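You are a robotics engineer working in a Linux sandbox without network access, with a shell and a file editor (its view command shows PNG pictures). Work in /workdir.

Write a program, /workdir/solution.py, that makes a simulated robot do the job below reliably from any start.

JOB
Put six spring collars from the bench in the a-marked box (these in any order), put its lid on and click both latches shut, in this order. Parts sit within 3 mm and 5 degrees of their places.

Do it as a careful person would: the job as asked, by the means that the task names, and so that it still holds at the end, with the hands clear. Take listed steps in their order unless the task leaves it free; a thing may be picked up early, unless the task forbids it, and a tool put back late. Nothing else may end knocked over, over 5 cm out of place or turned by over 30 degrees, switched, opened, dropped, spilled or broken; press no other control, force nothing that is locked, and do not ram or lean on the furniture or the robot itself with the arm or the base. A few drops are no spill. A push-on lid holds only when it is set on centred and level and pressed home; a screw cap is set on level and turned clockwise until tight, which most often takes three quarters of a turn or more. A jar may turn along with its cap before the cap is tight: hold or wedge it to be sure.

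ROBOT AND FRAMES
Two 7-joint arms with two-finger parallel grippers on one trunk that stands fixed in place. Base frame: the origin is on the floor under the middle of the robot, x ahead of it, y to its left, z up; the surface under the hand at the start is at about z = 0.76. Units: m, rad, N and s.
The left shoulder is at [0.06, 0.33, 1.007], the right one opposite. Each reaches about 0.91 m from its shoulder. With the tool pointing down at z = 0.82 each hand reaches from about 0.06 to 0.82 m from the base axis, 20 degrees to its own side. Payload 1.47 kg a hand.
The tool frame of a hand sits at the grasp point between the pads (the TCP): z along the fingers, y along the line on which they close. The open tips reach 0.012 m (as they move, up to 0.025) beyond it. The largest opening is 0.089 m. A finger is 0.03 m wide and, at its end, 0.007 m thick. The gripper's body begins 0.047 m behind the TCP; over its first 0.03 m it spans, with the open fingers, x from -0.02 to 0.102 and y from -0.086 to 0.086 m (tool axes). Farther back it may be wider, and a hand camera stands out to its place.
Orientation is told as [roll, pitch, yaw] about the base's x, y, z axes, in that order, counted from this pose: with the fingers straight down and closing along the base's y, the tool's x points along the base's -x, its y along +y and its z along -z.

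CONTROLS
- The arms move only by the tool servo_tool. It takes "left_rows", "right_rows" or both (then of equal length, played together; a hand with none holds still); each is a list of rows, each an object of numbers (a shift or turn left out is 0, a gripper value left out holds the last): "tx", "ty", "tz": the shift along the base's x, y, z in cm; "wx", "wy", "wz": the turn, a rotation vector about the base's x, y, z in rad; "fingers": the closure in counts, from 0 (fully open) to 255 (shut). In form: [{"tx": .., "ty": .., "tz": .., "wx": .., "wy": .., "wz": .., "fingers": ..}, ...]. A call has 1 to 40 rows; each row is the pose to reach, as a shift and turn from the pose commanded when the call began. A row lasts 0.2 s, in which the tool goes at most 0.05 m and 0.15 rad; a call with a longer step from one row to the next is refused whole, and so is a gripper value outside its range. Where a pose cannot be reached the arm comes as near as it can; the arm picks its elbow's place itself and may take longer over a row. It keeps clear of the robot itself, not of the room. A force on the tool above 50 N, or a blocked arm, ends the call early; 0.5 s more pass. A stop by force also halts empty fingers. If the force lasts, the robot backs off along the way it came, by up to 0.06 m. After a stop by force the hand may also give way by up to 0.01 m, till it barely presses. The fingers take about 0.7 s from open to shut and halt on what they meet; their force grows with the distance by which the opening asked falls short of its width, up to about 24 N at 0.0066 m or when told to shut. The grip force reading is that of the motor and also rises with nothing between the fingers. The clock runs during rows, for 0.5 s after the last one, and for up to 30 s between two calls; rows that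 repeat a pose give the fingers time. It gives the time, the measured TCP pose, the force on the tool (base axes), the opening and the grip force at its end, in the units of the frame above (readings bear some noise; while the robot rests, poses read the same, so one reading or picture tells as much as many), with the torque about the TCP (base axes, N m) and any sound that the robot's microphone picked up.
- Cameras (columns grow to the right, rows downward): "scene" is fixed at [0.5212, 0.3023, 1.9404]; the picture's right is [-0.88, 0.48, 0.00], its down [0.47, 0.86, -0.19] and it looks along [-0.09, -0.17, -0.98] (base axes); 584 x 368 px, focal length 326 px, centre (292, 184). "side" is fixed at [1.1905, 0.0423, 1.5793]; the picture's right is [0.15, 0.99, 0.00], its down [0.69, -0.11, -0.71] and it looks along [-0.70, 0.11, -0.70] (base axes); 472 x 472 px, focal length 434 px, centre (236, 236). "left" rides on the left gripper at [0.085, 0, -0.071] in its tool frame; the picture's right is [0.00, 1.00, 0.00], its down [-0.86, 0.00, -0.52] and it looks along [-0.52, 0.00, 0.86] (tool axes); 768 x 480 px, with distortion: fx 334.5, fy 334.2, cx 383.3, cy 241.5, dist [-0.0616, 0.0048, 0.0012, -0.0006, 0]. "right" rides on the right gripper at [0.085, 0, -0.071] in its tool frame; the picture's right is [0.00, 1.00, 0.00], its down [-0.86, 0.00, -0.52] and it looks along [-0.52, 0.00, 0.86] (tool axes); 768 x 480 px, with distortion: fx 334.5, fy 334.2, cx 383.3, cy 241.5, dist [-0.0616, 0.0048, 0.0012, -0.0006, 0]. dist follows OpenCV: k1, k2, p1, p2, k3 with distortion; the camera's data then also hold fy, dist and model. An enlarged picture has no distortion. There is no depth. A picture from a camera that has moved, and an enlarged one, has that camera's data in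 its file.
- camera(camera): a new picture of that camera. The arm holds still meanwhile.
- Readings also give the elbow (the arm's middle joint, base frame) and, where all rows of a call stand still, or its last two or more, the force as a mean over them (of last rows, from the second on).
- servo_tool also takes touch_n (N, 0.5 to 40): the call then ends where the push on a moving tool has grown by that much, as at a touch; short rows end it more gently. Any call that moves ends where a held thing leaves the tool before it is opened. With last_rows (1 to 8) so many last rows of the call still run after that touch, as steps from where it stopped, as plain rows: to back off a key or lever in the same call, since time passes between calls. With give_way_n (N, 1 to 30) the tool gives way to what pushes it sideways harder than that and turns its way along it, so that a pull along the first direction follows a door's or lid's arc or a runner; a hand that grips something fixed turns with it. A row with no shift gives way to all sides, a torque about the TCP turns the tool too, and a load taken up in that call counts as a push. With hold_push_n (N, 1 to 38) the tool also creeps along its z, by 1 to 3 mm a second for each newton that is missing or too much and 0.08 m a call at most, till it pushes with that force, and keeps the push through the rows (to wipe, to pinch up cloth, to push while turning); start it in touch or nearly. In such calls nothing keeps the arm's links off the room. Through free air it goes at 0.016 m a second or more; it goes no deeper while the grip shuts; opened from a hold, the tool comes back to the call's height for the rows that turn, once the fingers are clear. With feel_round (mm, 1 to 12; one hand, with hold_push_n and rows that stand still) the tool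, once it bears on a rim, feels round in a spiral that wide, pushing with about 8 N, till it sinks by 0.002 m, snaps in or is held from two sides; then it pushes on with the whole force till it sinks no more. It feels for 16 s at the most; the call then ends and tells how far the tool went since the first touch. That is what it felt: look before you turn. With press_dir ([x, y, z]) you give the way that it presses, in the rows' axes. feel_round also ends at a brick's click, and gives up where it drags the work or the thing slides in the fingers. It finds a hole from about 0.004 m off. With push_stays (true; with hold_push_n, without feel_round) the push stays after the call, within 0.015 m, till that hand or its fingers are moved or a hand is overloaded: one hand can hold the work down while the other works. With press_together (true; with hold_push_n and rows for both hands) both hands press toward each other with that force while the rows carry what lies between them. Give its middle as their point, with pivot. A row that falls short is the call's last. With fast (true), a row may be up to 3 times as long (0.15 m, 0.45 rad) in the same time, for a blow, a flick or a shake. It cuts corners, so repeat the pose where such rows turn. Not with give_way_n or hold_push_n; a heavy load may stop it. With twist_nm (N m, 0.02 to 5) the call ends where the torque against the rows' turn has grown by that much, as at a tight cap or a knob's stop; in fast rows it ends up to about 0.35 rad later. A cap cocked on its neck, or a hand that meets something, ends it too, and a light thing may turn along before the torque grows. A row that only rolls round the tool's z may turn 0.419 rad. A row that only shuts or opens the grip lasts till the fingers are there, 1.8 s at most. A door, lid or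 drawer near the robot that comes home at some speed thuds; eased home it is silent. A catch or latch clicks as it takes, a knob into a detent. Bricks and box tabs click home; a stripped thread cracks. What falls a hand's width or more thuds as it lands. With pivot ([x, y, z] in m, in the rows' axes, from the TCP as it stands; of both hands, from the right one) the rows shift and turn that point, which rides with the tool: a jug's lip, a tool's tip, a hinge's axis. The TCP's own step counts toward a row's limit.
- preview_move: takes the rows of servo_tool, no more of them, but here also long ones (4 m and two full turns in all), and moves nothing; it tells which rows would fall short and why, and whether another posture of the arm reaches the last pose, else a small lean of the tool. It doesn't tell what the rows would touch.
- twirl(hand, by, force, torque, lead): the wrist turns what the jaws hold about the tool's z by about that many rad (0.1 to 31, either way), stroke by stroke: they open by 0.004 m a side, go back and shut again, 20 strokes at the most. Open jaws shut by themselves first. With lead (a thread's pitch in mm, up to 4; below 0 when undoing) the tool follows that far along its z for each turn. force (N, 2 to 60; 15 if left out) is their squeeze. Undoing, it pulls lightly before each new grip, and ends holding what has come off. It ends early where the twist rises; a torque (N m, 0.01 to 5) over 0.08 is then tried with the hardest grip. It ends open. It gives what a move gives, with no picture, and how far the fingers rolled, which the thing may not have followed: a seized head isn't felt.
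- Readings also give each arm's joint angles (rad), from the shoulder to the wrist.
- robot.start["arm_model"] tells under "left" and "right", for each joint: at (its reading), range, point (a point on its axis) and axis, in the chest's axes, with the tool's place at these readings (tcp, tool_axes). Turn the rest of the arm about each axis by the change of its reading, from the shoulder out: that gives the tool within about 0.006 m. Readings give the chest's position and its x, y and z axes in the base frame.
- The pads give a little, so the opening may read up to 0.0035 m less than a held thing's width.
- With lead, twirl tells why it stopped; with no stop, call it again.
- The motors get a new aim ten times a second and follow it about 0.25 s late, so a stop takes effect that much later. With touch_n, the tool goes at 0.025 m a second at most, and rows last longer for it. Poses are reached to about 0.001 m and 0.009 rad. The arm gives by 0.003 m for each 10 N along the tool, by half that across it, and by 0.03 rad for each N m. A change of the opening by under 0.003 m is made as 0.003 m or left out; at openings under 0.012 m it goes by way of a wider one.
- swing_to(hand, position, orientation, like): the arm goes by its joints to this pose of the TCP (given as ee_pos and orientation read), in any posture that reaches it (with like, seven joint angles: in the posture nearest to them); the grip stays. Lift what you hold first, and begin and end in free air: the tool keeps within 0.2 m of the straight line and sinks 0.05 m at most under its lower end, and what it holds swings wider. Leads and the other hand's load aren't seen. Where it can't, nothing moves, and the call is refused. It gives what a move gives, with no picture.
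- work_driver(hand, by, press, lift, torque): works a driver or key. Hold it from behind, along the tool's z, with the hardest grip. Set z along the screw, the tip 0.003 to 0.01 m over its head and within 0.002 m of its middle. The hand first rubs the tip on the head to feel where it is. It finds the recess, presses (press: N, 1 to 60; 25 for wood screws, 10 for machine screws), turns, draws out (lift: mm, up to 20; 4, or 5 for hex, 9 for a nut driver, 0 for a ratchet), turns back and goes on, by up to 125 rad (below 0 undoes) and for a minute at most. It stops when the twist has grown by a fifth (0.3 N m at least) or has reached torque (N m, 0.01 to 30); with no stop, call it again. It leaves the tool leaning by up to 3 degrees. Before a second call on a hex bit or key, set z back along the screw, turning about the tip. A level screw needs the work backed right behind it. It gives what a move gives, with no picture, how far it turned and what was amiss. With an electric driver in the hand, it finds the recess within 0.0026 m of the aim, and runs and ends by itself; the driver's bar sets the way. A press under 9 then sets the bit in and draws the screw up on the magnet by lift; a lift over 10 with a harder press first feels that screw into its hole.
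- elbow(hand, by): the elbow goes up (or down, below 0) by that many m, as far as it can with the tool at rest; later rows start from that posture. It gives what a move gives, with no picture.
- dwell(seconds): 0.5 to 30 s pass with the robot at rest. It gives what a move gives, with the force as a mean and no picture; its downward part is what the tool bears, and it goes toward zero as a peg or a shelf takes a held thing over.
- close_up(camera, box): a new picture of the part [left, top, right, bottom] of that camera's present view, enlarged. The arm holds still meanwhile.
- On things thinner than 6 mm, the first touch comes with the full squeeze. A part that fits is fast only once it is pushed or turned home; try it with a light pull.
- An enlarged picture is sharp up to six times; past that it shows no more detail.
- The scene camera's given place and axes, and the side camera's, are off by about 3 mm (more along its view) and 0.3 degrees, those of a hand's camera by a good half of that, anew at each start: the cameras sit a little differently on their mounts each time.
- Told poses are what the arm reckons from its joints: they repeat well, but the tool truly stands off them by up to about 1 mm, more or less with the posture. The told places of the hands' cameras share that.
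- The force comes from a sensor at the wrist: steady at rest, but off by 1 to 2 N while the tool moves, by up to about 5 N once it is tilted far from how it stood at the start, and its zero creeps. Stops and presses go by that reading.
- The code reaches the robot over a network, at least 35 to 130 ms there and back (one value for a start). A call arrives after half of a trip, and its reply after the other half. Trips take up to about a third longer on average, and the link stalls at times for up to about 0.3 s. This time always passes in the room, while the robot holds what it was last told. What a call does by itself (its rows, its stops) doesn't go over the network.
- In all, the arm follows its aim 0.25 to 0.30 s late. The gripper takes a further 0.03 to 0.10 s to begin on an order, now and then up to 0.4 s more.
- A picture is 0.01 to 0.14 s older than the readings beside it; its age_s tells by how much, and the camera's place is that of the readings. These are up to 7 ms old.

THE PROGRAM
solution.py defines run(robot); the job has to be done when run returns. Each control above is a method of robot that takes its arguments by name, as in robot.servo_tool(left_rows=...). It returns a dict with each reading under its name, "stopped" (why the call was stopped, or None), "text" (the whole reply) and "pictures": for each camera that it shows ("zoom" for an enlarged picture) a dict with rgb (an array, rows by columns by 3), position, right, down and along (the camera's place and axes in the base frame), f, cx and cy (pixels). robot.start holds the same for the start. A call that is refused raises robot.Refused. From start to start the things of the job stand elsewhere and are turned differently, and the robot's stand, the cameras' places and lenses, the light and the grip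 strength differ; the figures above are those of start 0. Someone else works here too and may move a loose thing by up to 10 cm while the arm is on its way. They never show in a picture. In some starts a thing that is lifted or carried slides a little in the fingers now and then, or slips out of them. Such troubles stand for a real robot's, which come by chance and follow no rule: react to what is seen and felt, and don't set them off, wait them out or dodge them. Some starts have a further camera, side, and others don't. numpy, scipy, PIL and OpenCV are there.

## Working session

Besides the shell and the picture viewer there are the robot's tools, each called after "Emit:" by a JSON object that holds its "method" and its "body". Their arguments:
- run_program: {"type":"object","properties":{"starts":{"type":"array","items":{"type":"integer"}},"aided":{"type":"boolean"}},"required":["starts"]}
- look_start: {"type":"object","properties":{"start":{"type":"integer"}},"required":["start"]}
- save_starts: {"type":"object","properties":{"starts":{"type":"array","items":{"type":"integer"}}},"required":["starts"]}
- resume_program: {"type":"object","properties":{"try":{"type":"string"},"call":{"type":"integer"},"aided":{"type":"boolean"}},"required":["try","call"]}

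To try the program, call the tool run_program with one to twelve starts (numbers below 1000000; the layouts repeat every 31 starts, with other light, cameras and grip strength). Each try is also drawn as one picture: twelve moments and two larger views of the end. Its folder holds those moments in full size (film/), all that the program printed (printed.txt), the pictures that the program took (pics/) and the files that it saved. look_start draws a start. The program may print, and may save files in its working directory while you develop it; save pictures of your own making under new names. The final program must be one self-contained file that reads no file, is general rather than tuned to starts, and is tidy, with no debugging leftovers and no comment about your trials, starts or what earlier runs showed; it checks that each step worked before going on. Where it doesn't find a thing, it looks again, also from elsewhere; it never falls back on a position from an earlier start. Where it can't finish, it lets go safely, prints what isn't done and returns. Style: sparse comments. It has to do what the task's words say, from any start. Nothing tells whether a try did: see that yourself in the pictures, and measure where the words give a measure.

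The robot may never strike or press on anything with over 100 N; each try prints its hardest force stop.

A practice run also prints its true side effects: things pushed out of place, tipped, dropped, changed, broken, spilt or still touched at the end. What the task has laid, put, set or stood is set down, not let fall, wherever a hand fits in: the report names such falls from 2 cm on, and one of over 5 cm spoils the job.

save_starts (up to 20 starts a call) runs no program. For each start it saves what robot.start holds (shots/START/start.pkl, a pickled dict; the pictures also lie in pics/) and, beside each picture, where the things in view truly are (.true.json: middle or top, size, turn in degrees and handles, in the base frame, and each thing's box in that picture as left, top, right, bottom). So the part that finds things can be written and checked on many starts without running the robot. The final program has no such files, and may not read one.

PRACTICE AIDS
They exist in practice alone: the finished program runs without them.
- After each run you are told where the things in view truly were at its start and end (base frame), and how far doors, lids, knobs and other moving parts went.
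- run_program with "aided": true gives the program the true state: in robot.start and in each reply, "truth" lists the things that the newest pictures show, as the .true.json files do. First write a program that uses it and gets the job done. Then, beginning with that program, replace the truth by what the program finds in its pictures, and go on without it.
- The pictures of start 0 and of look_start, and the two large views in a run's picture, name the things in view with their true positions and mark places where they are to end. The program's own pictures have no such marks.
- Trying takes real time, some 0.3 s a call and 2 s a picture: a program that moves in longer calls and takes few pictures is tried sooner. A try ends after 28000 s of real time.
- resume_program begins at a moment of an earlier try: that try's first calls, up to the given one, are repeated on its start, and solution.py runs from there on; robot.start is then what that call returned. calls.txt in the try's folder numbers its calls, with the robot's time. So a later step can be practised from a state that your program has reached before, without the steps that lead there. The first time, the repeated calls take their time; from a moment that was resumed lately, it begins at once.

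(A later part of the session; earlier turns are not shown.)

```bash
cd /workdir; cat > summ2.py <<'E'
import pickle, json, glob, sys, os
import numpy as np
names=set()
for i in range(int(sys.argv[1]),int(sys.argv[2])):
    s=pickle.load(open(f'shots/{i}/start.pkl','rb'))
    things={}
    for f in glob.glob(f'shots/{i}/pics/*.true.json'):
        for t in json.load(open(f))['things']:
            key=(t['name'],tuple(t.get('centre',t.get('top'))))
            things[key]=t; names.add(t['name'])
    b=[t for t in things.values() if t['name']=='A-marked box' and 'centre' in t][0]
    l=[t for t in things.values() if t['name']=='A-marked box lid'][0]
    c=np.array([t['centre'][:2] for t in things.values() if t['name']=='spring collar'])
    print(i,'box',b['centre'],b['yaw'],'lid',l['centre'][:2],l['yaw'],'n',len(c),'x',c[:,0].min(),c[:,0].max(),'y',c[:,1].min(),c[:,1].max(),'reach %.3f'%np.hypot(c[:,0]-.06,c[:,1]+.33).max(), 'side' in s['pictures'], s['pictures']['scene']['position'].round(2))
print(names)
E
python3 summ2.py 0 40
cat > mont.py <<'E'
import pickle,sys,cv2,numpy as np
cam=sys.argv[1]; ids=[int(a) for a in sys.argv[3:]]; ncol=int(sys.argv[2])
ims=[]
for i in ids:
    s=pickle.load(open(f'shots/{i}/start.pkl','rb'))
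    im=s['pictures'][cam]['rgb'][:,:,::-1].copy()
    cv2.putText(im,str(i),(5,25),0,0.9,(0,255,255),2)
    ims.append(im)
while len(ims)%ncol: ims.append(ims[0]*0)
cv2.imwrite('/tmp/m.png',np.vstack([np.hstack(ims[k:k+ncol]) for k in range(0,len(ims),ncol)]))
E
python3 mont.py scene 3 0 1 2 3 4 5 6 7 8 9 10 11; cp /tmp/m.png /tmp/m1.png;  python3 mont.py left 2 1 2 3 4 5 6; cp /tmp/m.png /tmp/m2.png
```

```text
0 box [0.504, 0.268, 0.848] -149.0 lid [0.511, 0.579] -166.0 n 6 x 0.41 0.69 y -0.191 0.04 reach 0.725 True [0.52 0.3  1.94]
1 box [0.594, 0.086, 0.848] -30.0 lid [0.573, 0.411] 4.0 n 6 x 0.451 0.753 y -0.397 -0.158 reach 0.711 True [0.54 0.22 1.95]
2 box [0.697, 0.3, 0.848] -74.0 lid [0.584, 0.609] -2.0 n 6 x 0.52 0.808 y -0.199 0.041 reach 0.815 True [0.3  0.25 1.93]
3 box [0.508, 0.16, 0.848] 73.0 lid [0.536, 0.467] -3.0 n 6 x 0.388 0.7 y -0.339 -0.111 reach 0.665 True [0.44 0.19 2.01]
4 box [0.543, 0.105, 0.848] -26.0 lid [0.549, 0.443] 15.0 n 6 x 0.393 0.689 y -0.335 -0.11 reach 0.647 True [0.68 0.46 2.27]
5 box [0.7, 0.24, 0.848] 109.0 lid [0.657, 0.565] 4.0 n 6 x 0.545 0.858 y -0.227 -0.004 reach 0.848 True [ 1.22 -0.02  1.71]
6 box [0.612, 0.207, 0.848] 77.0 lid [0.615, 0.545] -3.0 n 6 x 0.441 0.759 y -0.241 -0.008 reach 0.744 True [1.05 0.17 1.75]
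7 box [0.49, 0.227, 0.848] 55.0 lid [0.441, 0.54] -9.0 n 6 x 0.36 0.664 y -0.235 -0.01 reach 0.670 True [ 1.07 -0.    1.7 ]
8 box [0.518, 0.28, 0.848] 89.0 lid [0.474, 0.563] 6.0 n 6 x 0.394 0.702 y -0.248 -0.006 reach 0.699 True [0.83 0.2  1.94]
9 box [0.484, 0.136, 0.848] 67.0 lid [0.514, 0.444] -8.0 n 6 x 0.41 0.711 y -0.34 -0.11 reach 0.680 True [0.85 0.11 1.95]
10 box [0.49, 0.124, 0.848] -97.0 lid [0.589, 0.416] 177.0 n 6 x 0.4 0.701 y -0.347 -0.11 reach 0.657 True [ 1.26 -0.9   2.19]
11 box [0.525, 0.23, 0.848] 107.0 lid [0.493, 0.568] 179.0 n 6 x 0.403 0.714 y -0.244 0.0 reach 0.710 True [0.65 0.15 1.94]
12 box [0.556, 0.118, 0.848] -50.0 lid [0.585, 0.424] 180.0 n 6 x 0.41 0.707 y -0.35 -0.11 reach 0.673 True [1.18 0.63 1.94]
13 box [0.595, 0.048, 0.848] -87.0 lid [0.592, 0.36] 2.0 n 6 x 0.49 0.823 y -0.395 -0.15 reach 0.784 True [0.71 0.04 1.98]
14 box [0.576, 0.231, 0.848] -99.0 lid [0.625, 0.555] 6.0 n 6 x 0.441 0.751 y -0.238 -0.005 reach 0.755 True [0.59 0.24 2.  ]
15 box [0.531, 0.208, 0.848] 163.0 lid [0.516, 0.517] 3.0 n 6 x 0.41 0.726 y -0.286 -0.06 reach 0.708 True [0.54 0.29 2.  ]
16 box [0.602, 0.251, 0.848] -174.0 lid [0.56, 0.543] -8.0 n 6 x 0.378 0.722 y -0.24 -0.013 reach 0.716 True [0.58 0.3  1.98]
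17 box [0.577, 0.131, 0.848] 32.0 lid [0.49, 0.417] 4.0 n 6 x 0.417 0.714 y -0.333 -0.109 reach 0.686 True [ 0.9  -0.37  1.77]
18 box [0.656, 0.26, 0.848] -58.0 lid [0.506, 0.55] 0.0 n 6 x 0.434 0.755 y -0.248 -0.008 reach 0.744 True [0.65 0.11 1.96]
19 box [0.534, 0.289, 0.848] 145.0 lid [0.477, 0.585] -4.0 n 6 x 0.399 0.709 y -0.184 0.044 reach 0.724 True [0.63 0.21 1.96]
20 box [0.545, 0.168, 0.848] -122.0 lid [0.553, 0.512] 2.0 n 6 x 0.453 0.746 y -0.303 -0.061 reach 0.727 True [ 0.82 -0.02  1.97]
21 box [0.494, 0.109, 0.848] -153.0 lid [0.492, 0.418] 178.0 n 6 x 0.351 0.659 y -0.386 -0.157 reach 0.611 True [ 0.69 -0.18  1.91]
22 box [0.437, 0.163, 0.848] -65.0 lid [0.436, 0.496] 6.0 n 6 x 0.348 0.667 y -0.292 -0.065 reach 0.641 True [0.65 0.26 1.94]
23 box [0.568, 0.122, 0.848] -114.0 lid [0.56, 0.455] 0.0 n 6 x 0.446 0.758 y -0.347 -0.104 reach 0.709 True [0.67 0.06 2.  ]
24 box [0.547, 0.223, 0.848] 75.0 lid [0.51, 0.543] -13.0 n 6 x 0.41 0.718 y -0.25 -0.01 reach 0.706 True [0.8  0.13 1.92]
25 box [0.549, 0.27, 0.848] -174.0 lid [0.588, 0.56] -180.0 n 6 x 0.383 0.698 y -0.252 -0.011 reach 0.690 True [0.53 0.42 1.93]
26 box [0.475, 0.19, 0.848] 102.0 lid [0.561, 0.498] -170.0 n 6 x 0.389 0.697 y -0.288 -0.054 reach 0.659 True [0.75 0.17 1.95]
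27 box [0.458, 0.138, 0.848] -77.0 lid [0.544, 0.449] 3.0 n 6 x 0.408 0.735 y -0.342 -0.11 reach 0.690 True [0.46 0.27 1.97]
28 box [0.599, 0.112, 0.848] 133.0 lid [0.553, 0.418] 3.0 n 6 x 0.44 0.77 y -0.4 -0.16 reach 0.728 True [1.   0.48 1.76]
29 box [0.456, 0.114, 0.848] 137.0 lid [0.437, 0.416] 1.0 n 6 x 0.36 0.667 y -0.38 -0.16 reach 0.620 True [0.57 0.34 1.96]
30 box [0.547, 0.058, 0.848] 179.0 lid [0.609, 0.408] 0.0 n 6 x 0.395 0.704 y -0.334 -0.11 reach 0.672 True [0.63 0.23 1.97]
31 box [0.504, 0.268, 0.848] -149.0 lid [0.511, 0.579] -166.0 n 6 x 0.41 0.69 y -0.191 0.04 reach 0.725 True [0.55 0.12 1.93]
32 box [0.594, 0.086, 0.848] -30.0 lid [0.573, 0.411] 4.0 n 6 x 0.451 0.753 y -0.397 -0.157 reach 0.711 True [ 0.49 -0.26  1.92]
33 box [0.697, 0.3, 0.848] -74.0 lid [0.584, 0.609] -2.0 n 6 x 0.52 0.808 y -0.199 0.041 reach 0.815 True [0.68 0.23 1.97]
34 box [0.508, 0.16, 0.848] 73.0 lid [0.536, 0.467] -3.0 n 6 x 0.388 0.7 y -0.339 -0.111 reach 0.665 True [ 1.04 -0.03  1.83]
35 box [0.543, 0.105, 0.848] -26.0 lid [0.549, 0.443] 15.0 n 6 x 0.393 0.689 y -0.335 -0.11 reach 0.647 True [0.64 0.24 1.97]
36 box [0.7, 0.24, 0.848] 109.0 lid [0.657, 0.565] 4.0 n 6 x 0.545 0.858 y -0.227 -0.005 reach 0.847 True [0.63 0.36 1.96]
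37 box [0.612, 0.207, 0.848] 77.0 lid [0.615, 0.545] -3.0 n 6 x 0.441 0.759 y -0.241 -0.008 reach 0.744 True [1.11 0.04 1.7 ]
38 box [0.49, 0.227, 0.848] 55.0 lid [0.441, 0.54] -9.0 n 6 x 0.36 0.664 y -0.235 -0.01 reach 0.670 True [ 1.08 -0.26  2.06]
39 box [0.518, 0.28, 0.848] 89.0 lid [0.474, 0.563] 6.0 n 6 x 0.394 0.702 y -0.248 -0.006 reach 0.699 True [0.67 0.3  1.96]
{'A-marked box', 'grey latch tongue', 'spring collar', 'A-marked box front latch', 'collar grip', 'A-marked box lid', 'A-marked box rear latch'}
```

View /tmp/m1.png

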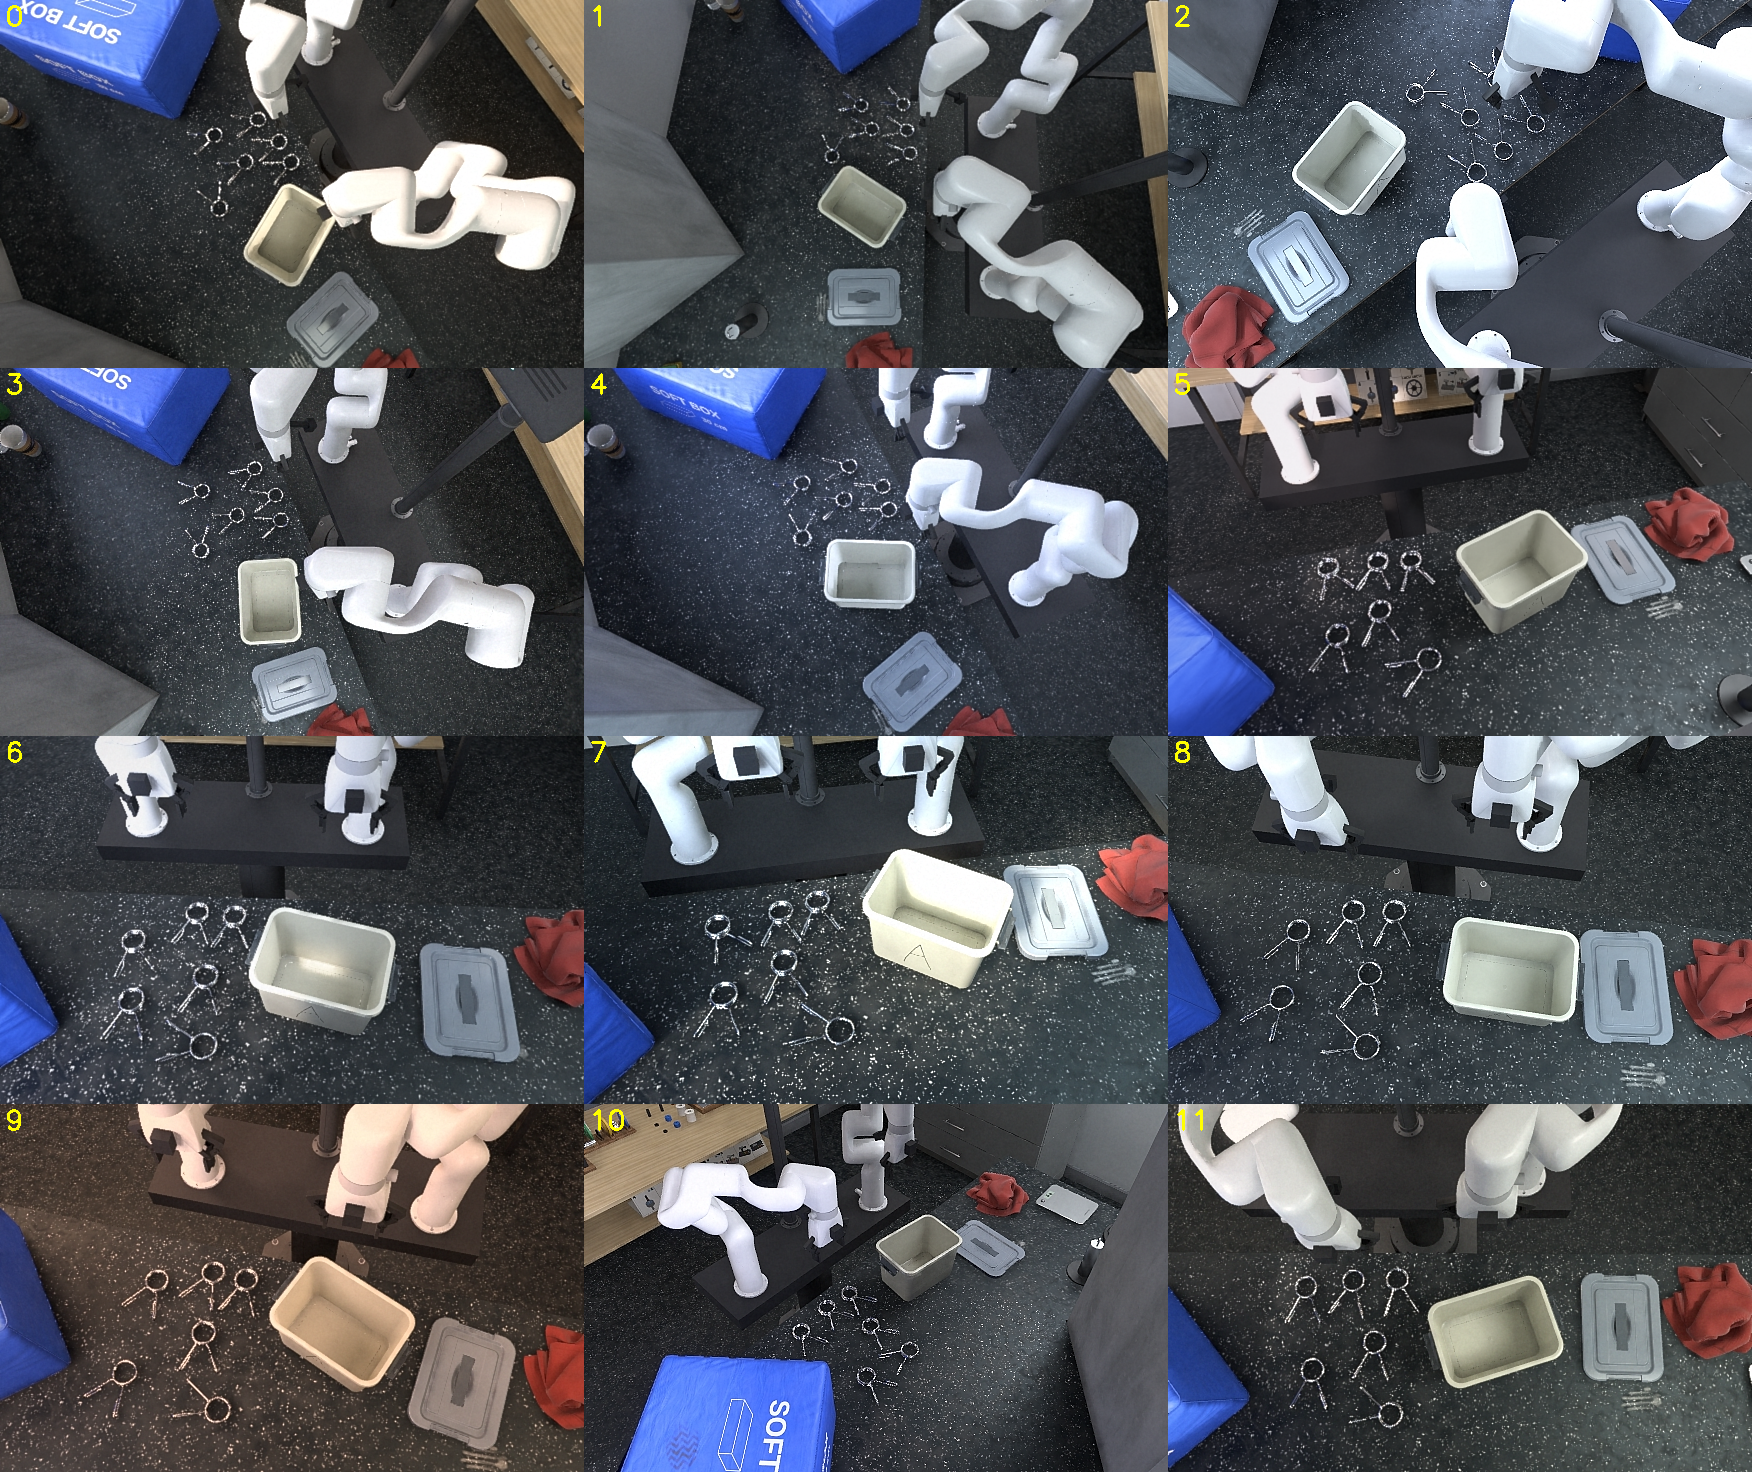

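View /tmp/m2.png

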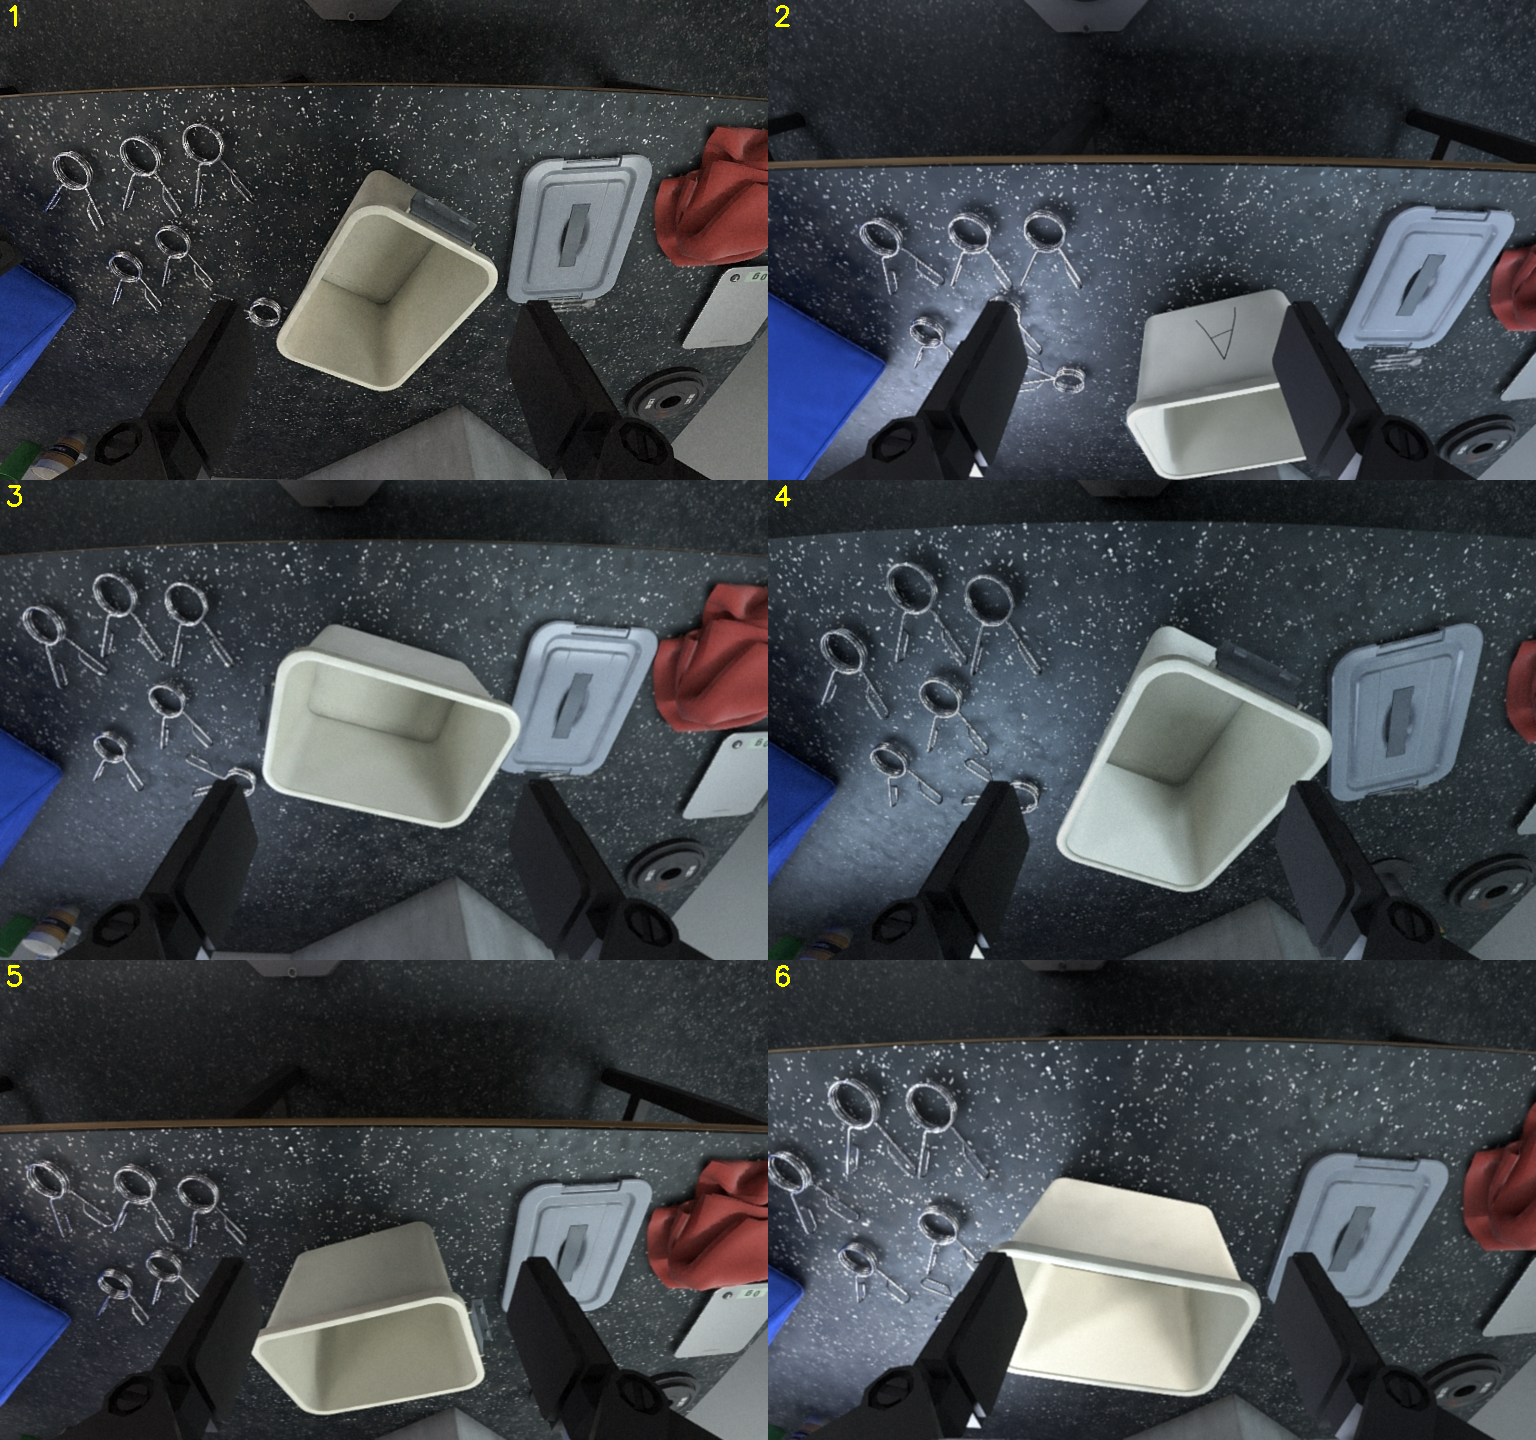

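```bash
cd /workdir; mkdir -p dev; cat > dev/base.py <<'E'
import numpy as np, cv2, pickle
from scipy.spatial.transform import Rotation as Rot

DOWN = np.diag([-1.0, 1.0, -1.0])
def rotz(a): return Rot.from_rotvec([0, 0, a]).as_matrix()
def tool(yaw, pitch=0.0, roll=0.0):
    return rotz(yaw) @ Rot.from_euler('xyz', [roll, pitch, 0]).as_matrix() @ DOWN

class Bot:
    def __init__(s, robot):
        s.r = robot; s.last = robot.start; s.n = 0; s.log = []
    def take(s, rep):
        s.last = {**s.last, **rep}; return rep
    def pos(s, h): return np.array(s.last[h + '_ee_pos'], float)
    def rot(s, h): return Rot.from_euler('xyz', s.last[h + '_orientation']).as_matrix() @ DOWN
    def rows(s, h, way, step=0.045, turn=0.14, fingers=None):
        p0, R0 = s.pos(h), s.rot(h); p, R = p0, R0; out = []
        for q, Q in way:
            q = p if q is None else np.array(q, float); Q = R if Q is None else Q
            w = Rot.from_matrix(Q @ R.T).as_rotvec()
            n = max(1, int(np.ceil(max(np.linalg.norm(q - p) / step, np.linalg.norm(w) / turn))))
            for k in range(1, n + 1):
                t = (p + (q - p) * k / n - p0) * 100
                v = Rot.from_matrix(Rot.from_rotvec(w * k / n).as_matrix() @ R @ R0.T).as_rotvec()
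                row = dict(zip(('tx', 'ty', 'tz', 'wx', 'wy', 'wz'), map(float, (*t, *v))))
                if fingers is not None: row['fingers'] = fingers
                out.append(row)
            p, R = q, Q
        return out
    def go(s, h, p=None, R=None, step=0.045, turn=0.14, fingers=None, **kw):
        rows = s.rows(h, [(p, R)], step, turn, fingers)
        while len(rows) > 40:
            s.take(s.r.servo_tool(**{h + '_rows': rows[:38]}, **kw))
            rows = s.rows(h, [(p, R)], step, turn, fingers)
        rep = s.take(s.r.servo_tool(**{h + '_rows': rows}, **kw))
        print('go', h, np.round(p, 4) if p is not None else None, '->', s.pos(h), s.last[h + '_orientation'], 'F', s.last[h + '_contact_force'], 'gap', s.last[h + '_finger_gap'], rep['stopped'], list(rep.get('pictures', {})))
        return rep
    def grip(s, h, c):
        rep = s.take(s.r.servo_tool(**{h + '_rows': [{'fingers': c}]}))
        print('grip', h, c, s.last[h + '_finger_gap'], s.last[h + '_grip_force'], s.last[h + '_contact_force'])
        return rep
    def snap(s, cam, tag='', box=None):
        rep = s.r.camera(camera=cam) if box is None else s.r.close_up(camera=cam, box=box)
        s.take(rep)
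        pic = rep['pictures']['zoom' if box is not None else cam]
        s.n += 1
        pickle.dump(dict(pic=pic, cam=cam, truth=rep.get('truth'), state={k: v for k, v in s.last.items() if k not in ('pictures', 'truth')}), open(f'v{s.n:03d}_{tag}.pkl', 'wb'))
        cv2.imwrite(f'v{s.n:03d}_{tag}.png', pic['rgb'][:, :, ::-1])
        return pic

def things(rep, name):
    t = rep['truth']
    t = t['things'] if isinstance(t, dict) else t
    return [x for x in t if x['name'] == name and 'centre' in x]
E
cat > dev/ex1.py <<'E'
def run(robot):
    b = Bot(robot)
    print(type(robot.start['truth']), str(robot.start['truth'])[:300])
    lid = things(robot.start, 'A-marked box lid')[0]
    box = things(robot.start, 'A-marked box')[0]
    c = np.array(lid['centre']); yaw = np.radians((lid['yaw'] + 90) % 180 - 90)
    rep = b.go('left', [c[0], c[1], 1.08], tool(yaw))
    print(rep['text'])
    b.go('left', [c[0], c[1], 0.95], tool(yaw))
    b.snap('left', 'lid')
    b.go('left', [c[0], c[1], 0.83], tool(yaw))
    b.snap('left', 'lid')
    b.snap('left', 'lidz', [234, 120, 534, 400])
    b.go('left', [c[0], c[1], 0.95], tool(yaw))
    b.go('left', [c[0], c[1], 0.95], tool(-np.pi/2+yaw))
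    b.go('left', [c[0], c[1]+0.02, 0.81], tool(-np.pi/2+yaw))
    b.snap('left', 'lid')
    b.go('left', [c[0], c[1]+0.07, 0.81], tool(-np.pi/2+yaw))
    b.snap('left', 'lid')
    b.snap('side', 'side')
    b.go('left', [c[0], c[1]+0.07, 1.1], tool(-np.pi/2+yaw))
    b.go('left', [0.4, 0.55, 1.1], tool(0))
    col = things(robot.start, 'spring collar')
    c = np.array(col[0]['centre'])
    b.go('right', [c[0], c[1]-0.05, 0.95], tool(0))
    b.snap('right', 'col')
    b.go('right', [c[0], c[1], 0.83], tool(0))
    b.snap('right', 'col')
    b.snap('right', 'colz', [234, 120, 534, 400])
    for f in (0, 80, 160, 255):
        b.grip('right', f)
        b.snap('side', 'hand%d' % f, [60, 150, 240, 330])
    b.snap('right', 'shut')
    b.go('right', [c[0], c[1], 1.05], tool(0), fingers=0)
    c = np.array(box['centre']); yaw = np.radians((box['yaw'] + 90) % 180 - 90)
    u = np.array([np.cos(yaw), np.sin(yaw), 0])
    b.go('right', [c[0], c[1], 1.1], tool(yaw))
    b.snap('right', 'box')
    p = c - 0.17 * u
    b.go('right', [p[0], p[1], 1.0], tool(yaw))
    b.snap('right', 'latch')
    p = c - 0.19 * u
    b.go('right', [p[0], p[1], 0.92], tool(yaw))
    b.snap('right', 'latch')
    b.snap('right', 'latchz', [184, 200, 584, 480])
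E
cat dev/base.py dev/ex1.py > solution.py
```

```text
(no output)
```

Emit:
{"method": "run_program", "body": {"starts": [6], "aided": true}}

```text
start 6: the program ran to its end; ended at 29 s after 37 calls; force stops 0; side effects: none; picture: runs/003_start6/film.png
truly, at the start (base frame, m): spring collar middle [0.759, -0.076, 0.771], turned -94.0 degrees; A-marked box top [0.612, 0.207, 0.763], turned 77.0 degrees; spring collar middle [0.447, -0.008, 0.771], turned 0.0 degrees; spring collar middle [0.621, -0.057, 0.771], turned -2.0 degrees; spring collar middle [0.528, -0.241, 0.771], turned 15.0 degrees; spring collar middle [0.441, -0.106, 0.771], turned -1.0 degrees; spring collar middle [0.689, -0.216, 0.771], turned 2.0 degrees; A-marked box middle [0.612, 0.207, 0.848], turned 77.0 degrees; A-marked box lid middle [0.615, 0.545, 0.768], turned -3.0 degrees; A-marked box front latch middle [0.58, 0.07, 0.911], turned to 165.0 degrees (shut 0.0, open 165.0); collar grip middle [0.421, -0.119, 0.775], turned to -0.0 degrees (shut 0.0, open 40.0); grey latch tongue middle [0.578, 0.061, 0.904], turned to 0.0 degrees (shut 0.0, open 20.0); A-marked box rear latch middle [0.644, 0.344, 0.911], turned to 165.0 degrees (shut 0.0, open 165.0); grey latch tongue middle [0.646, 0.354, 0.904], turned to 0.0 degrees (shut 0.0, open 20.0); collar grip middle [0.428, -0.022, 0.775], turned to -0.0 degrees (shut 0.0, open 40.0); collar grip middle [0.513, -0.26, 0.775], turned to -0.0 degrees (shut 0.0, open 40.0)
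truly, at the end (base frame, m): spring collar middle [0.759, -0.076, 0.771], turned -94.0 degrees; A-marked box top [0.612, 0.207, 0.763], turned 77.0 degrees; spring collar middle [0.447, -0.008, 0.771], turned 0.0 degrees; spring collar middle [0.621, -0.057, 0.771], turned -2.0 degrees; spring collar middle [0.528, -0.241, 0.771], turned 15.0 degrees; spring collar middle [0.441, -0.106, 0.771], turned -1.0 degrees; spring collar middle [0.689, -0.216, 0.771], turned 2.0 degrees; A-marked box middle [0.612, 0.207, 0.848], turned 77.0 degrees; A-marked box lid middle [0.615, 0.545, 0.768], turned -3.0 degrees; grey latch tongue middle [0.578, 0.061, 0.904], turned to 0.0 degrees (shut 0.0, open 20.0); A-marked box front latch middle [0.58, 0.07, 0.911], turned to 165.0 degrees (shut 0.0, open 165.0); collar grip middle [0.601, -0.07, 0.775], turned to -0.0 degrees (shut 0.0, open 40.0); collar grip middle [0.746, -0.056, 0.775], turned to -0.0 degrees (shut 0.0, open 40.0); collar grip middle [0.428, -0.022, 0.775], turned to -0.0 degrees (shut 0.0, open 40.0); collar grip middle [0.67, -0.231, 0.775], turned to -0.0 degrees (shut 0.0, open 40.0); collar grip middle [0.421, -0.119, 0.775], turned to -0.0 degrees (shut 0.0, open 40.0)
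truly, parts that move: A-marked box front latch turns from 0 (shut) to 165 (open) degrees: 165 at the start, 165 to 165 on the way, 165 at the end; collar grip turns from 0 (shut) to 40 (open) degrees: -0 at the start, -0 to -0 on the way, -0 at the end; grey latch tongue turns from 0 (shut) to 20 (open) degrees: 0 at the start, 0 to 0 on the way, 0 at the end; A-marked box rear latch turns from 0 (shut) to 165 (open) degrees: 165 at the start, 165 to 165 on the way, 165 at the end; grey latch tongue turns from 0 (shut) to 20 (open) degrees: 0 at the start, 0 to 0 on the way, 0 at the end; collar grip turns from 0 (shut) to 40 (open) degrees: -0 at the start, -0 to -0 on the way, -0 at the end; collar grip turns from 0 (shut) to 40 (open) degrees: -0 at the start, -0 to -0 on the way, -0 at the end; grey latch tongue turns from 0 (shut) to 20 (open) degrees: 0 at the start, 0 to 0 on the way, 0 at the end
, 0.3, 0.2]
left_ft_torque: [-0.04, 0.17, 0.0]
left_finger_gap: 0.0888
left_grip_force: 0.2
left_joint angles: [2.128, -1.096, -1.297, 1.0, -1.276, 2.037, -3.068]
left_elbow: [0.2371, 0.5189, 1.1539]
right_ee_pos: [0.3642, -0.1434, 1.0886]
right_orientation: [0.0, -0.002, 0.0]
right_contact_force: [-0.3, 0.1, 0.3]
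right_ft_torque: [-0.01, -0.05, 0.0]
right_finger_gap: 0.0888
right_grip_force: 0.0
right_joint angles: [1.026, -0.447, -0.367, 2.089, -0.157, 1.471, -2.435]
right_elbow: [0.034, -0.4097, 1.292]
left joints allow a turn about the tool's z of: [0.0, -6.283]
chest position: [0.0, -0.0002, 1.007]
chest axes: [[1.0, 0.0001, 0.0], [-0.0001, 1.0, 0.0001], [0.0, -0.0001, 1.0]]
go left [0.615 0.545 0.95 ] -> [0.6146 0.5443 0.949 ] [0.002, -0.002, -0.05] F [-0.1, 0.1, 0.2] gap 0.0888 None []
go left [0.615 0.545 0.83 ] -> [0.6151 0.5452 0.8305] [0.002, -0.003, -0.05] F [-0.2, 0.5, 0.7] gap 0.0888 None []
go left [0.615 0.545 0.95 ] -> [0.6142 0.5452 0.9497] [0.002, 0.004, -0.058] F [0.0, 0.3, 0.0] gap 0.0888 None []
go left [0.615 0.545 0.95 ] -> [0.6145 0.5443 0.9495] [0.0, 0.002, -0.192] F [-0.1, -0.2, 0.0] gap 0.0888 None []
go left [0.615 0.565 0.81 ] -> [0.6143 0.5448 0.9497] [0.002, 0.002, -0.19] F [-0.2, 0.0, 0.2] gap 0.0888 None []
go left [0.615 0.615 0.81 ] -> [0.6143 0.5447 0.9496] [0.002, 0.002, -0.19] F [-0.2, 0.1, 0.3] gap 0.0888 None []
go left [0.615 0.615 1.1  ] -> [0.6143 0.5447 0.9496] [0.002, 0.002, -0.19] F [0.0, 0.0, 0.4] gap 0.0888 None []
go left [0.4  0.55 1.1 ] -> [0.4003 0.5501 1.1   ] [-0.005, -0.005, -0.005] F [-0.2, -0.2, 0.5] gap 0.0888 None []
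go right [ 0.759 -0.126  0.95 ] -> [ 0.7225 -0.1281  0.962 ] [0.002, 0.0, -0.002] F [0.0, 0.0, 0.1] gap 0.0888 None []
go right [ 0.759 -0.076  0.83 ] -> [ 0.7301 -0.1158  0.929 ] [0.003, -0.005, 0.0] F [-0.1, -0.3, 0.3] gap 0.0888 None []
grip right 0 0.0888 0.1 [-0.3, -0.5, 0.0]
grip right 80 0.0608 0.0 [-0.2, -0.4, 0.2]
grip right 160 0.0328 0.0 [-0.2, -0.5, 0.2]
grip right 255 0.0 22.4 [-0.3, -0.4, 0.1]
go right [ 0.759 -0.076  1.05 ] -> [ 0.7292 -0.1151  0.9307] [0.003, -0.004, -0.002] F [0.0, -0.1, 0.1] gap 0.0888 None []
go right [0.612 0.207 1.1  ] -> [ 0.7227 -0.0992  0.939 ] [0.005, -0.007, 0.066] F [-0.1, 0.2, 0.2] gap 0.0888 None []
go right [0.5738 0.0414 1.    ] -> [ 0.625  -0.0075  0.9792] [-0.002, -0.007, 0.904] F [0.1, 0.0, 0.4] gap 0.0888 None []
go right [0.5693 0.0219 0.92  ] -> [ 0.6231 -0.0077  0.9775] [-0.003, -0.007, 0.911] F [0.0, 0.0, 0.1] gap 0.0888 None []
```

```bash
cd /workdir/runs/003_start6; ls . *; head -c 3500 printed.txt; cat calls.txt | cut -c1-300 | head -50
```

```text
calls.txt
film.png
printed.txt
solution.py
v001_lid.pkl
v001_lid.png
v002_lid.pkl
v002_lid.png
v003_lidz.pkl
v003_lidz.png
v004_lid.pkl
v004_lid.png
v005_lid.pkl
v005_lid.png
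v006_side.pkl
v006_side.png
v007_col.pkl
v007_col.png
v008_col.pkl
v008_col.png
v009_colz.pkl
v009_colz.png
v010_hand0.pkl
v010_hand0.png
v011_hand80.pkl
v011_hand80.png
v012_hand160.pkl
v012_hand160.png
v013_hand255.pkl
v013_hand255.png
v014_shut.pkl
v014_shut.png
v015_box.pkl
v015_box.png
v016_latch.pkl
v016_latch.png
v017_latch.pkl
v017_latch.png
v018_latchz.pkl
v018_latchz.png

.:
calls.txt
film
film.png
pics
printed.txt
solution.py
v001_lid.pkl
v001_lid.png
v002_lid.pkl
v002_lid.png
v003_lidz.pkl
v003_lidz.png
v004_lid.pkl
v004_lid.png
v005_lid.pkl
v005_lid.png
v006_side.pkl
v006_side.png
v007_col.pkl
v007_col.png
v008_col.pkl
v008_col.png
v009_colz.pkl
v009_colz.png
v010_hand0.pkl
v010_hand0.png
v011_hand80.pkl
v011_hand80.png
v012_hand160.pkl
v012_hand160.png
v013_hand255.pkl
v013_hand255.png
v014_shut.pkl
v014_shut.png
v015_box.pkl
v015_box.png
v016_latch.pkl
v016_latch.png
v017_latch.pkl
v017_latch.png
v018_latchz.pkl
v018_latchz.png

film:
00_0s.png
01_5s.png
02_5s.png
03_11s.png
04_11s.png
05_17s.png
06_17s.png
07_22s.png
08_22s.png
09_27s.png
10_27s.png
11_29s.png

pics:
000_left.json
000_left.png
000_right.json
000_right.png
000_scene.json
000_scene.png
000_side.json
000_side.png
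003_left.json
003_left.png
006_left.json
006_left.png
007_zoom.json
007_zoom.png
011_left.json
011_left.png
013_left.json
013_left.png
014_side.json
014_side.png
019_right.json
019_right.png
022_right.json
022_right.png
023_zoom.json
023_zoom.png
025_zoom.json
025_zoom.png
027_zoom.json
027_zoom.png
029_zoom.json
029_zoom.png
031_zoom.json
031_zoom.png
033_right.json
033_right.png
036_right.json
036_right.png
039_right.json
039_right.png
041_right.json
041_right.png
042_zoom.json
042_zoom.png
<class 'list'> [{'name': 'spring collar', 'centre': [0.759, -0.076, 0.771], 'size': [0.126, 0.078, 0.023], 'yaw': -94.0, 'tilt': 0, 'foot_top_z': [0.759, 0.783]}, {'name': 'A-marked box', 'top': [0.612, 0.207, 0.763], 'size': [0.217, 0.142], 'yaw': 77.0}, {'name': 'spring collar', 'centre': [0.447, -0.008, 0.771],
go left [0.615 0.545 1.08 ] -> [0.6152 0.5458 1.0806] [-0.005, 0.002, -0.052] F [1.1, 0.3, 0.2] gap 0.0888 None []
time: 2.6
left_ee_pos: [0.6152, 0.5458, 1.0806]
left_orientation: [-0.005, 0.002, -0.052]
left_contact_force: [1.1, 0.3, 0.2]
left_ft_torque: [-0.04, 0.17, 0.0]
left_finger_gap: 0.0888
left_grip_force: 0.2
left_joint angles: [2.128, -1.096, -1.297, 1.0, -1.276, 2.037, -3.068]
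left_elbow: [0.2371, 0.5189, 1.1539]
right_ee_pos: [0.3642, -0.1434, 1.0886]
right_orientation: [0.0, -0.002, 0.0]
right_contact_force: [-0.3, 0.1, 0.3]
right_ft_torque: [-0.01, -0.05, 0.0]
right_finger_gap: 0.0888
right_grip_force: 0.0
right_joint angles: [1.026, -0.447, -0.367, 2.089, -0.157, 1.471, -2.435]
right_elbow: [0.034, -0.4097, 1.292]
left joints allow a turn about the tool's z of: [0.0, -6.283]
chest position: [0.0, -0.0002, 1.007]
chest axes: [[1.0, 0.0001, 0.0], [-0.0001, 1.0, 0.0001], [0.0, -0.0001, 1.0]]
go left [0.615 0.545 0.95 ] -> [0.6146 0.5443 0.949 ] [0.002, -0.002, -0.05] F [-0.1, 0.1, 0.2] gap 0.0888 None []
go left [0.615 0.545 0.83 ] -> [0.6151 0.5452 0.8305] [0.002, -0.003, -0.05] F [-0.2, 0.5, 0.7] gap 0.0888 None []
go left [0.615 0.545 0.95 ] -> [0.6142 0.5452 0.9497] [0.002, 0.004, -0.058] F [0.0, 0.3, 0.0] gap 0.0888 None []
go left [0.615 0.545 0.95 ] -> [0.6145 0.5443 0.9495] [0.0, 0.002, -0.192] F [-0.1, -0.2, 0.0] gap 0.0888 None []
go left [0.615 0.565 0.81 ] -> [0.6143 0.5448 0.9497] [0.002, 0.002, -0.19] F [-0.2, 0.0, 0.2] gap 0.0888 None []
go left [0.615 0.615 0.81 ] -> [0.6143 0.5447 0.9496] [0.002, 0.002, -0.19] F [-0.2, 0.1, 0.3] gap 0.0888 None []
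go left [0.615 0.615 1.1  ] -> [0.6143 0.5447 0.9496] [0.002, 0.002, -0.19] F [0.0, 0.0, 0.4] gap 0.0888 None []
go left [0.4  0.55 1.1 ] -> [0.4003 0.5501 1.1   ] [-0.005, -0.005, -0.005] F [-0.2, -0.2, 0.5] gap 0.0888 None []
go right [ 0.759 -0.126  0.95 ] -> [ 0.7225 -0.1281  0.962 ] [0.002, 0.0, -0.002] F [0.0, 0.0, 0.1] gap 0.0888 None []
go right [ 0.759 -0.076  0.83 ] -> [ 0.7301 -0.1158  0.929 ] [0.003, -0.005, 0.0] F [-0.1, -0.3, 0.3] gap 0.0888 None []
grip right 0 0.0888 0.1 [-0.3, -0.5, 0.0]
grip right 80 0.0608 0.0 [-0.2, -0.4, 0.2]
grip right 160 0.0328 0.0 [-0.2, -0.5, 0.2]
grip right 255 0.0 22.4 [-0.3, -0.4, 0.1]
go right [ 0.759 -0.076  1.05 ] -> [ 0.7292 -0.1151  0.9307] [0.003, -0.004, -0.002] F [0.0, -0.1, 0.1] gap 0.0888 None []
go right [0.612 0.207 1.1  ] -> [ 0.7227 -0.0992  0.939 ] [0.005, -0.007, 0.066] F [-0.1, 0.2, 0.2] gap 0.0888 None []
go right [0.5738 0.0414 1.    ] -> [ 0.625  -0.0075  0.9792] [-0.002, -0.007, 0.904] F [0.1, 0.0, 0.4] gap 0.0888 None []
go right [0.5693 0.0219 0.92  ] -> [ 0.6231 -0.0077  0.9775] [-0.003, -0.007, 0.911] F [0.0, 0.0, 0.1] gap 0.0888 None []
1 2.6 s servo_tool
2 4.1 s servo_tool
3 4.2 s camera
4 5.5 s servo_tool
5 5.6 s camera
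6 5.7 s close_up
7 7.0 s servo_tool
8 8.0 s servo_tool
9 8.9 s servo_tool
10 9.0 s camera
11 9.9 s servo_tool
12 10.0 s camera
13 10.1 s camera
14 11.0 s servo_tool
15 12.8 s servo_tool
16 15.8 s servo_tool
17 15.9 s camera
18 17.1 s servo_tool
19 17.2 s camera
20 17.4 s close_up
21 18.2 s servo_tool
22 18.3 s close_up
23 19.6 s servo_tool
24 19.7 s close_up
25 20.7 s servo_tool
26 20.8 s close_up
27 22.1 s servo_tool
28 22.2 s close_up
29 22.3 s camera
30 23.5 s servo_tool
31 24.4 s servo_tool
32 24.5 s camera
33 27.5 s servo_tool
34 27.6 s camera
35 29.2 s servo_tool
36 29.3 s camera
37 29.4 s close_up
```

View /workdir/runs/003_start6/film.png

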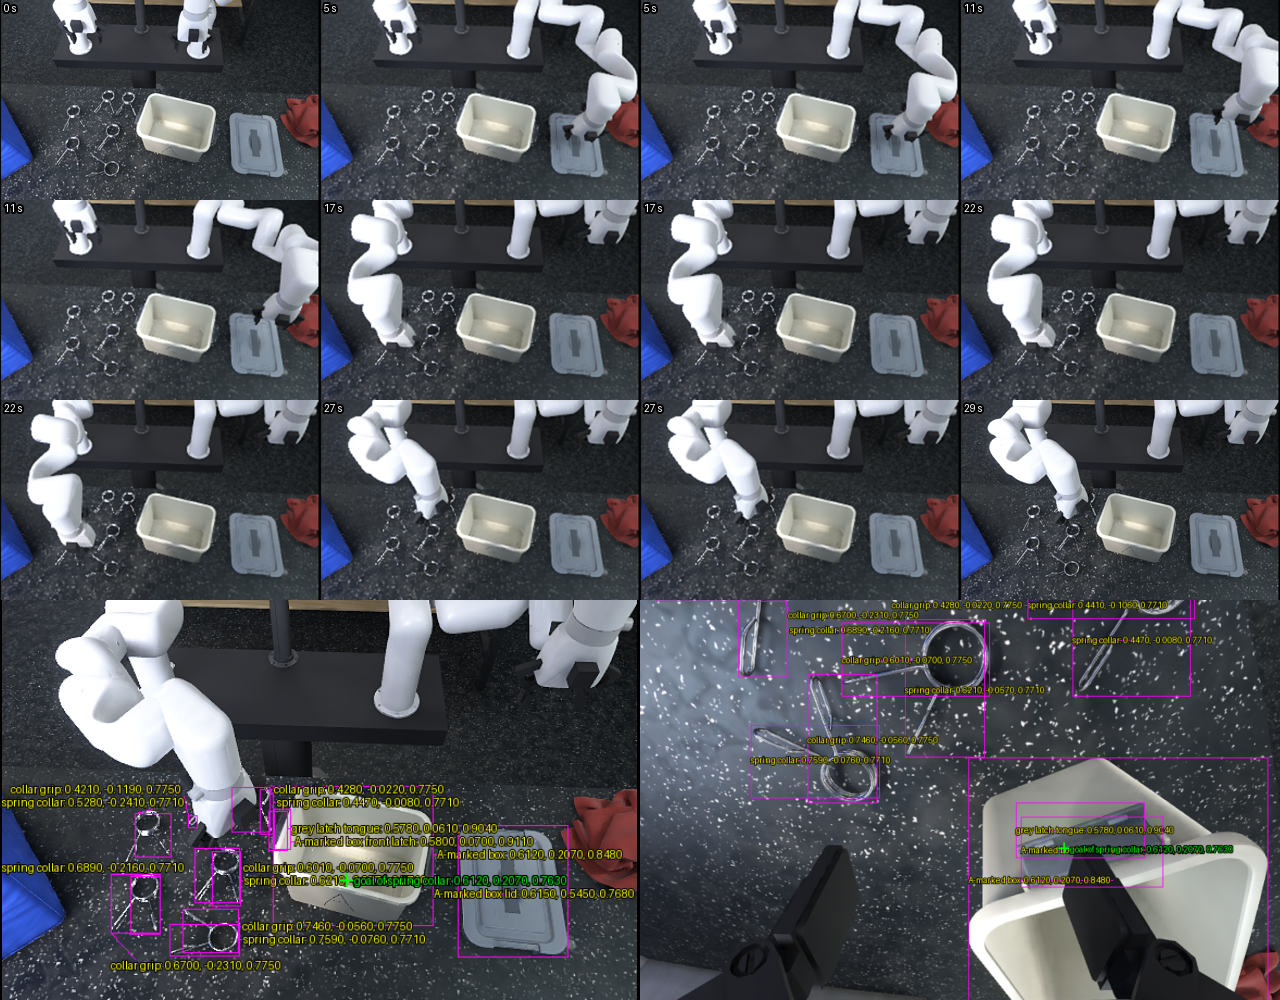

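```bash
cd /workdir; cat > mg.py <<'E'
import sys,cv2,numpy as np
out=sys.argv[1]; ncol=int(sys.argv[2]); W=int(sys.argv[3])
ims=[cv2.imread(f) for f in sys.argv[4:]]
ims=[cv2.resize(i,(W,int(i.shape[0]*W/i.shape[1])),interpolation=cv2.INTER_AREA if i.shape[1]>W else cv2.INTER_CUBIC) for i in ims]
H=max(i.shape[0] for i in ims)
ims=[np.pad(i,((0,H-i.shape[0]),(0,0),(0,0))) for i in ims]
for i,f in zip(ims,sys.argv[4:]): cv2.putText(i,'/'.join(f.split('/')[-2:])[-32:],(4,14),0,0.5,(0,255,255),1)
while len(ims)%ncol: ims.append(ims[0]*0)
cv2.imwrite(out,np.vstack([np.hstack(ims[k:k+ncol]) for k in range(0,len(ims),ncol)]))
E
cd runs/003_start6; python3 ../../mg.py /tmp/m1.png 2 768 v001*.png v002*.png v003*.png v009*.png; python3 ../../mg.py /tmp/m2.png 2 768 v014*.png v016*.png v018*.png v006*.png; python3 -c "
import cv2
for f in ['v003_lidz','v018_latchz','v010_hand0']: print(cv2.imread(f+'.png').shape)"; cat pics/007_zoom.json
```

```text
(480, 768, 3)
(480, 768, 3)
(472, 472, 3)
{"position": [0.5294, 0.5496, 0.9007], "right": [0.0494, 0.9988, 0.0023], "down": [0.8536, -0.0434, 0.5192], "along": [0.5186, -0.0237, -0.8547], "f": 559.0, "cx": 382.4, "cy": 208.1, "age_s": 0.046}
```

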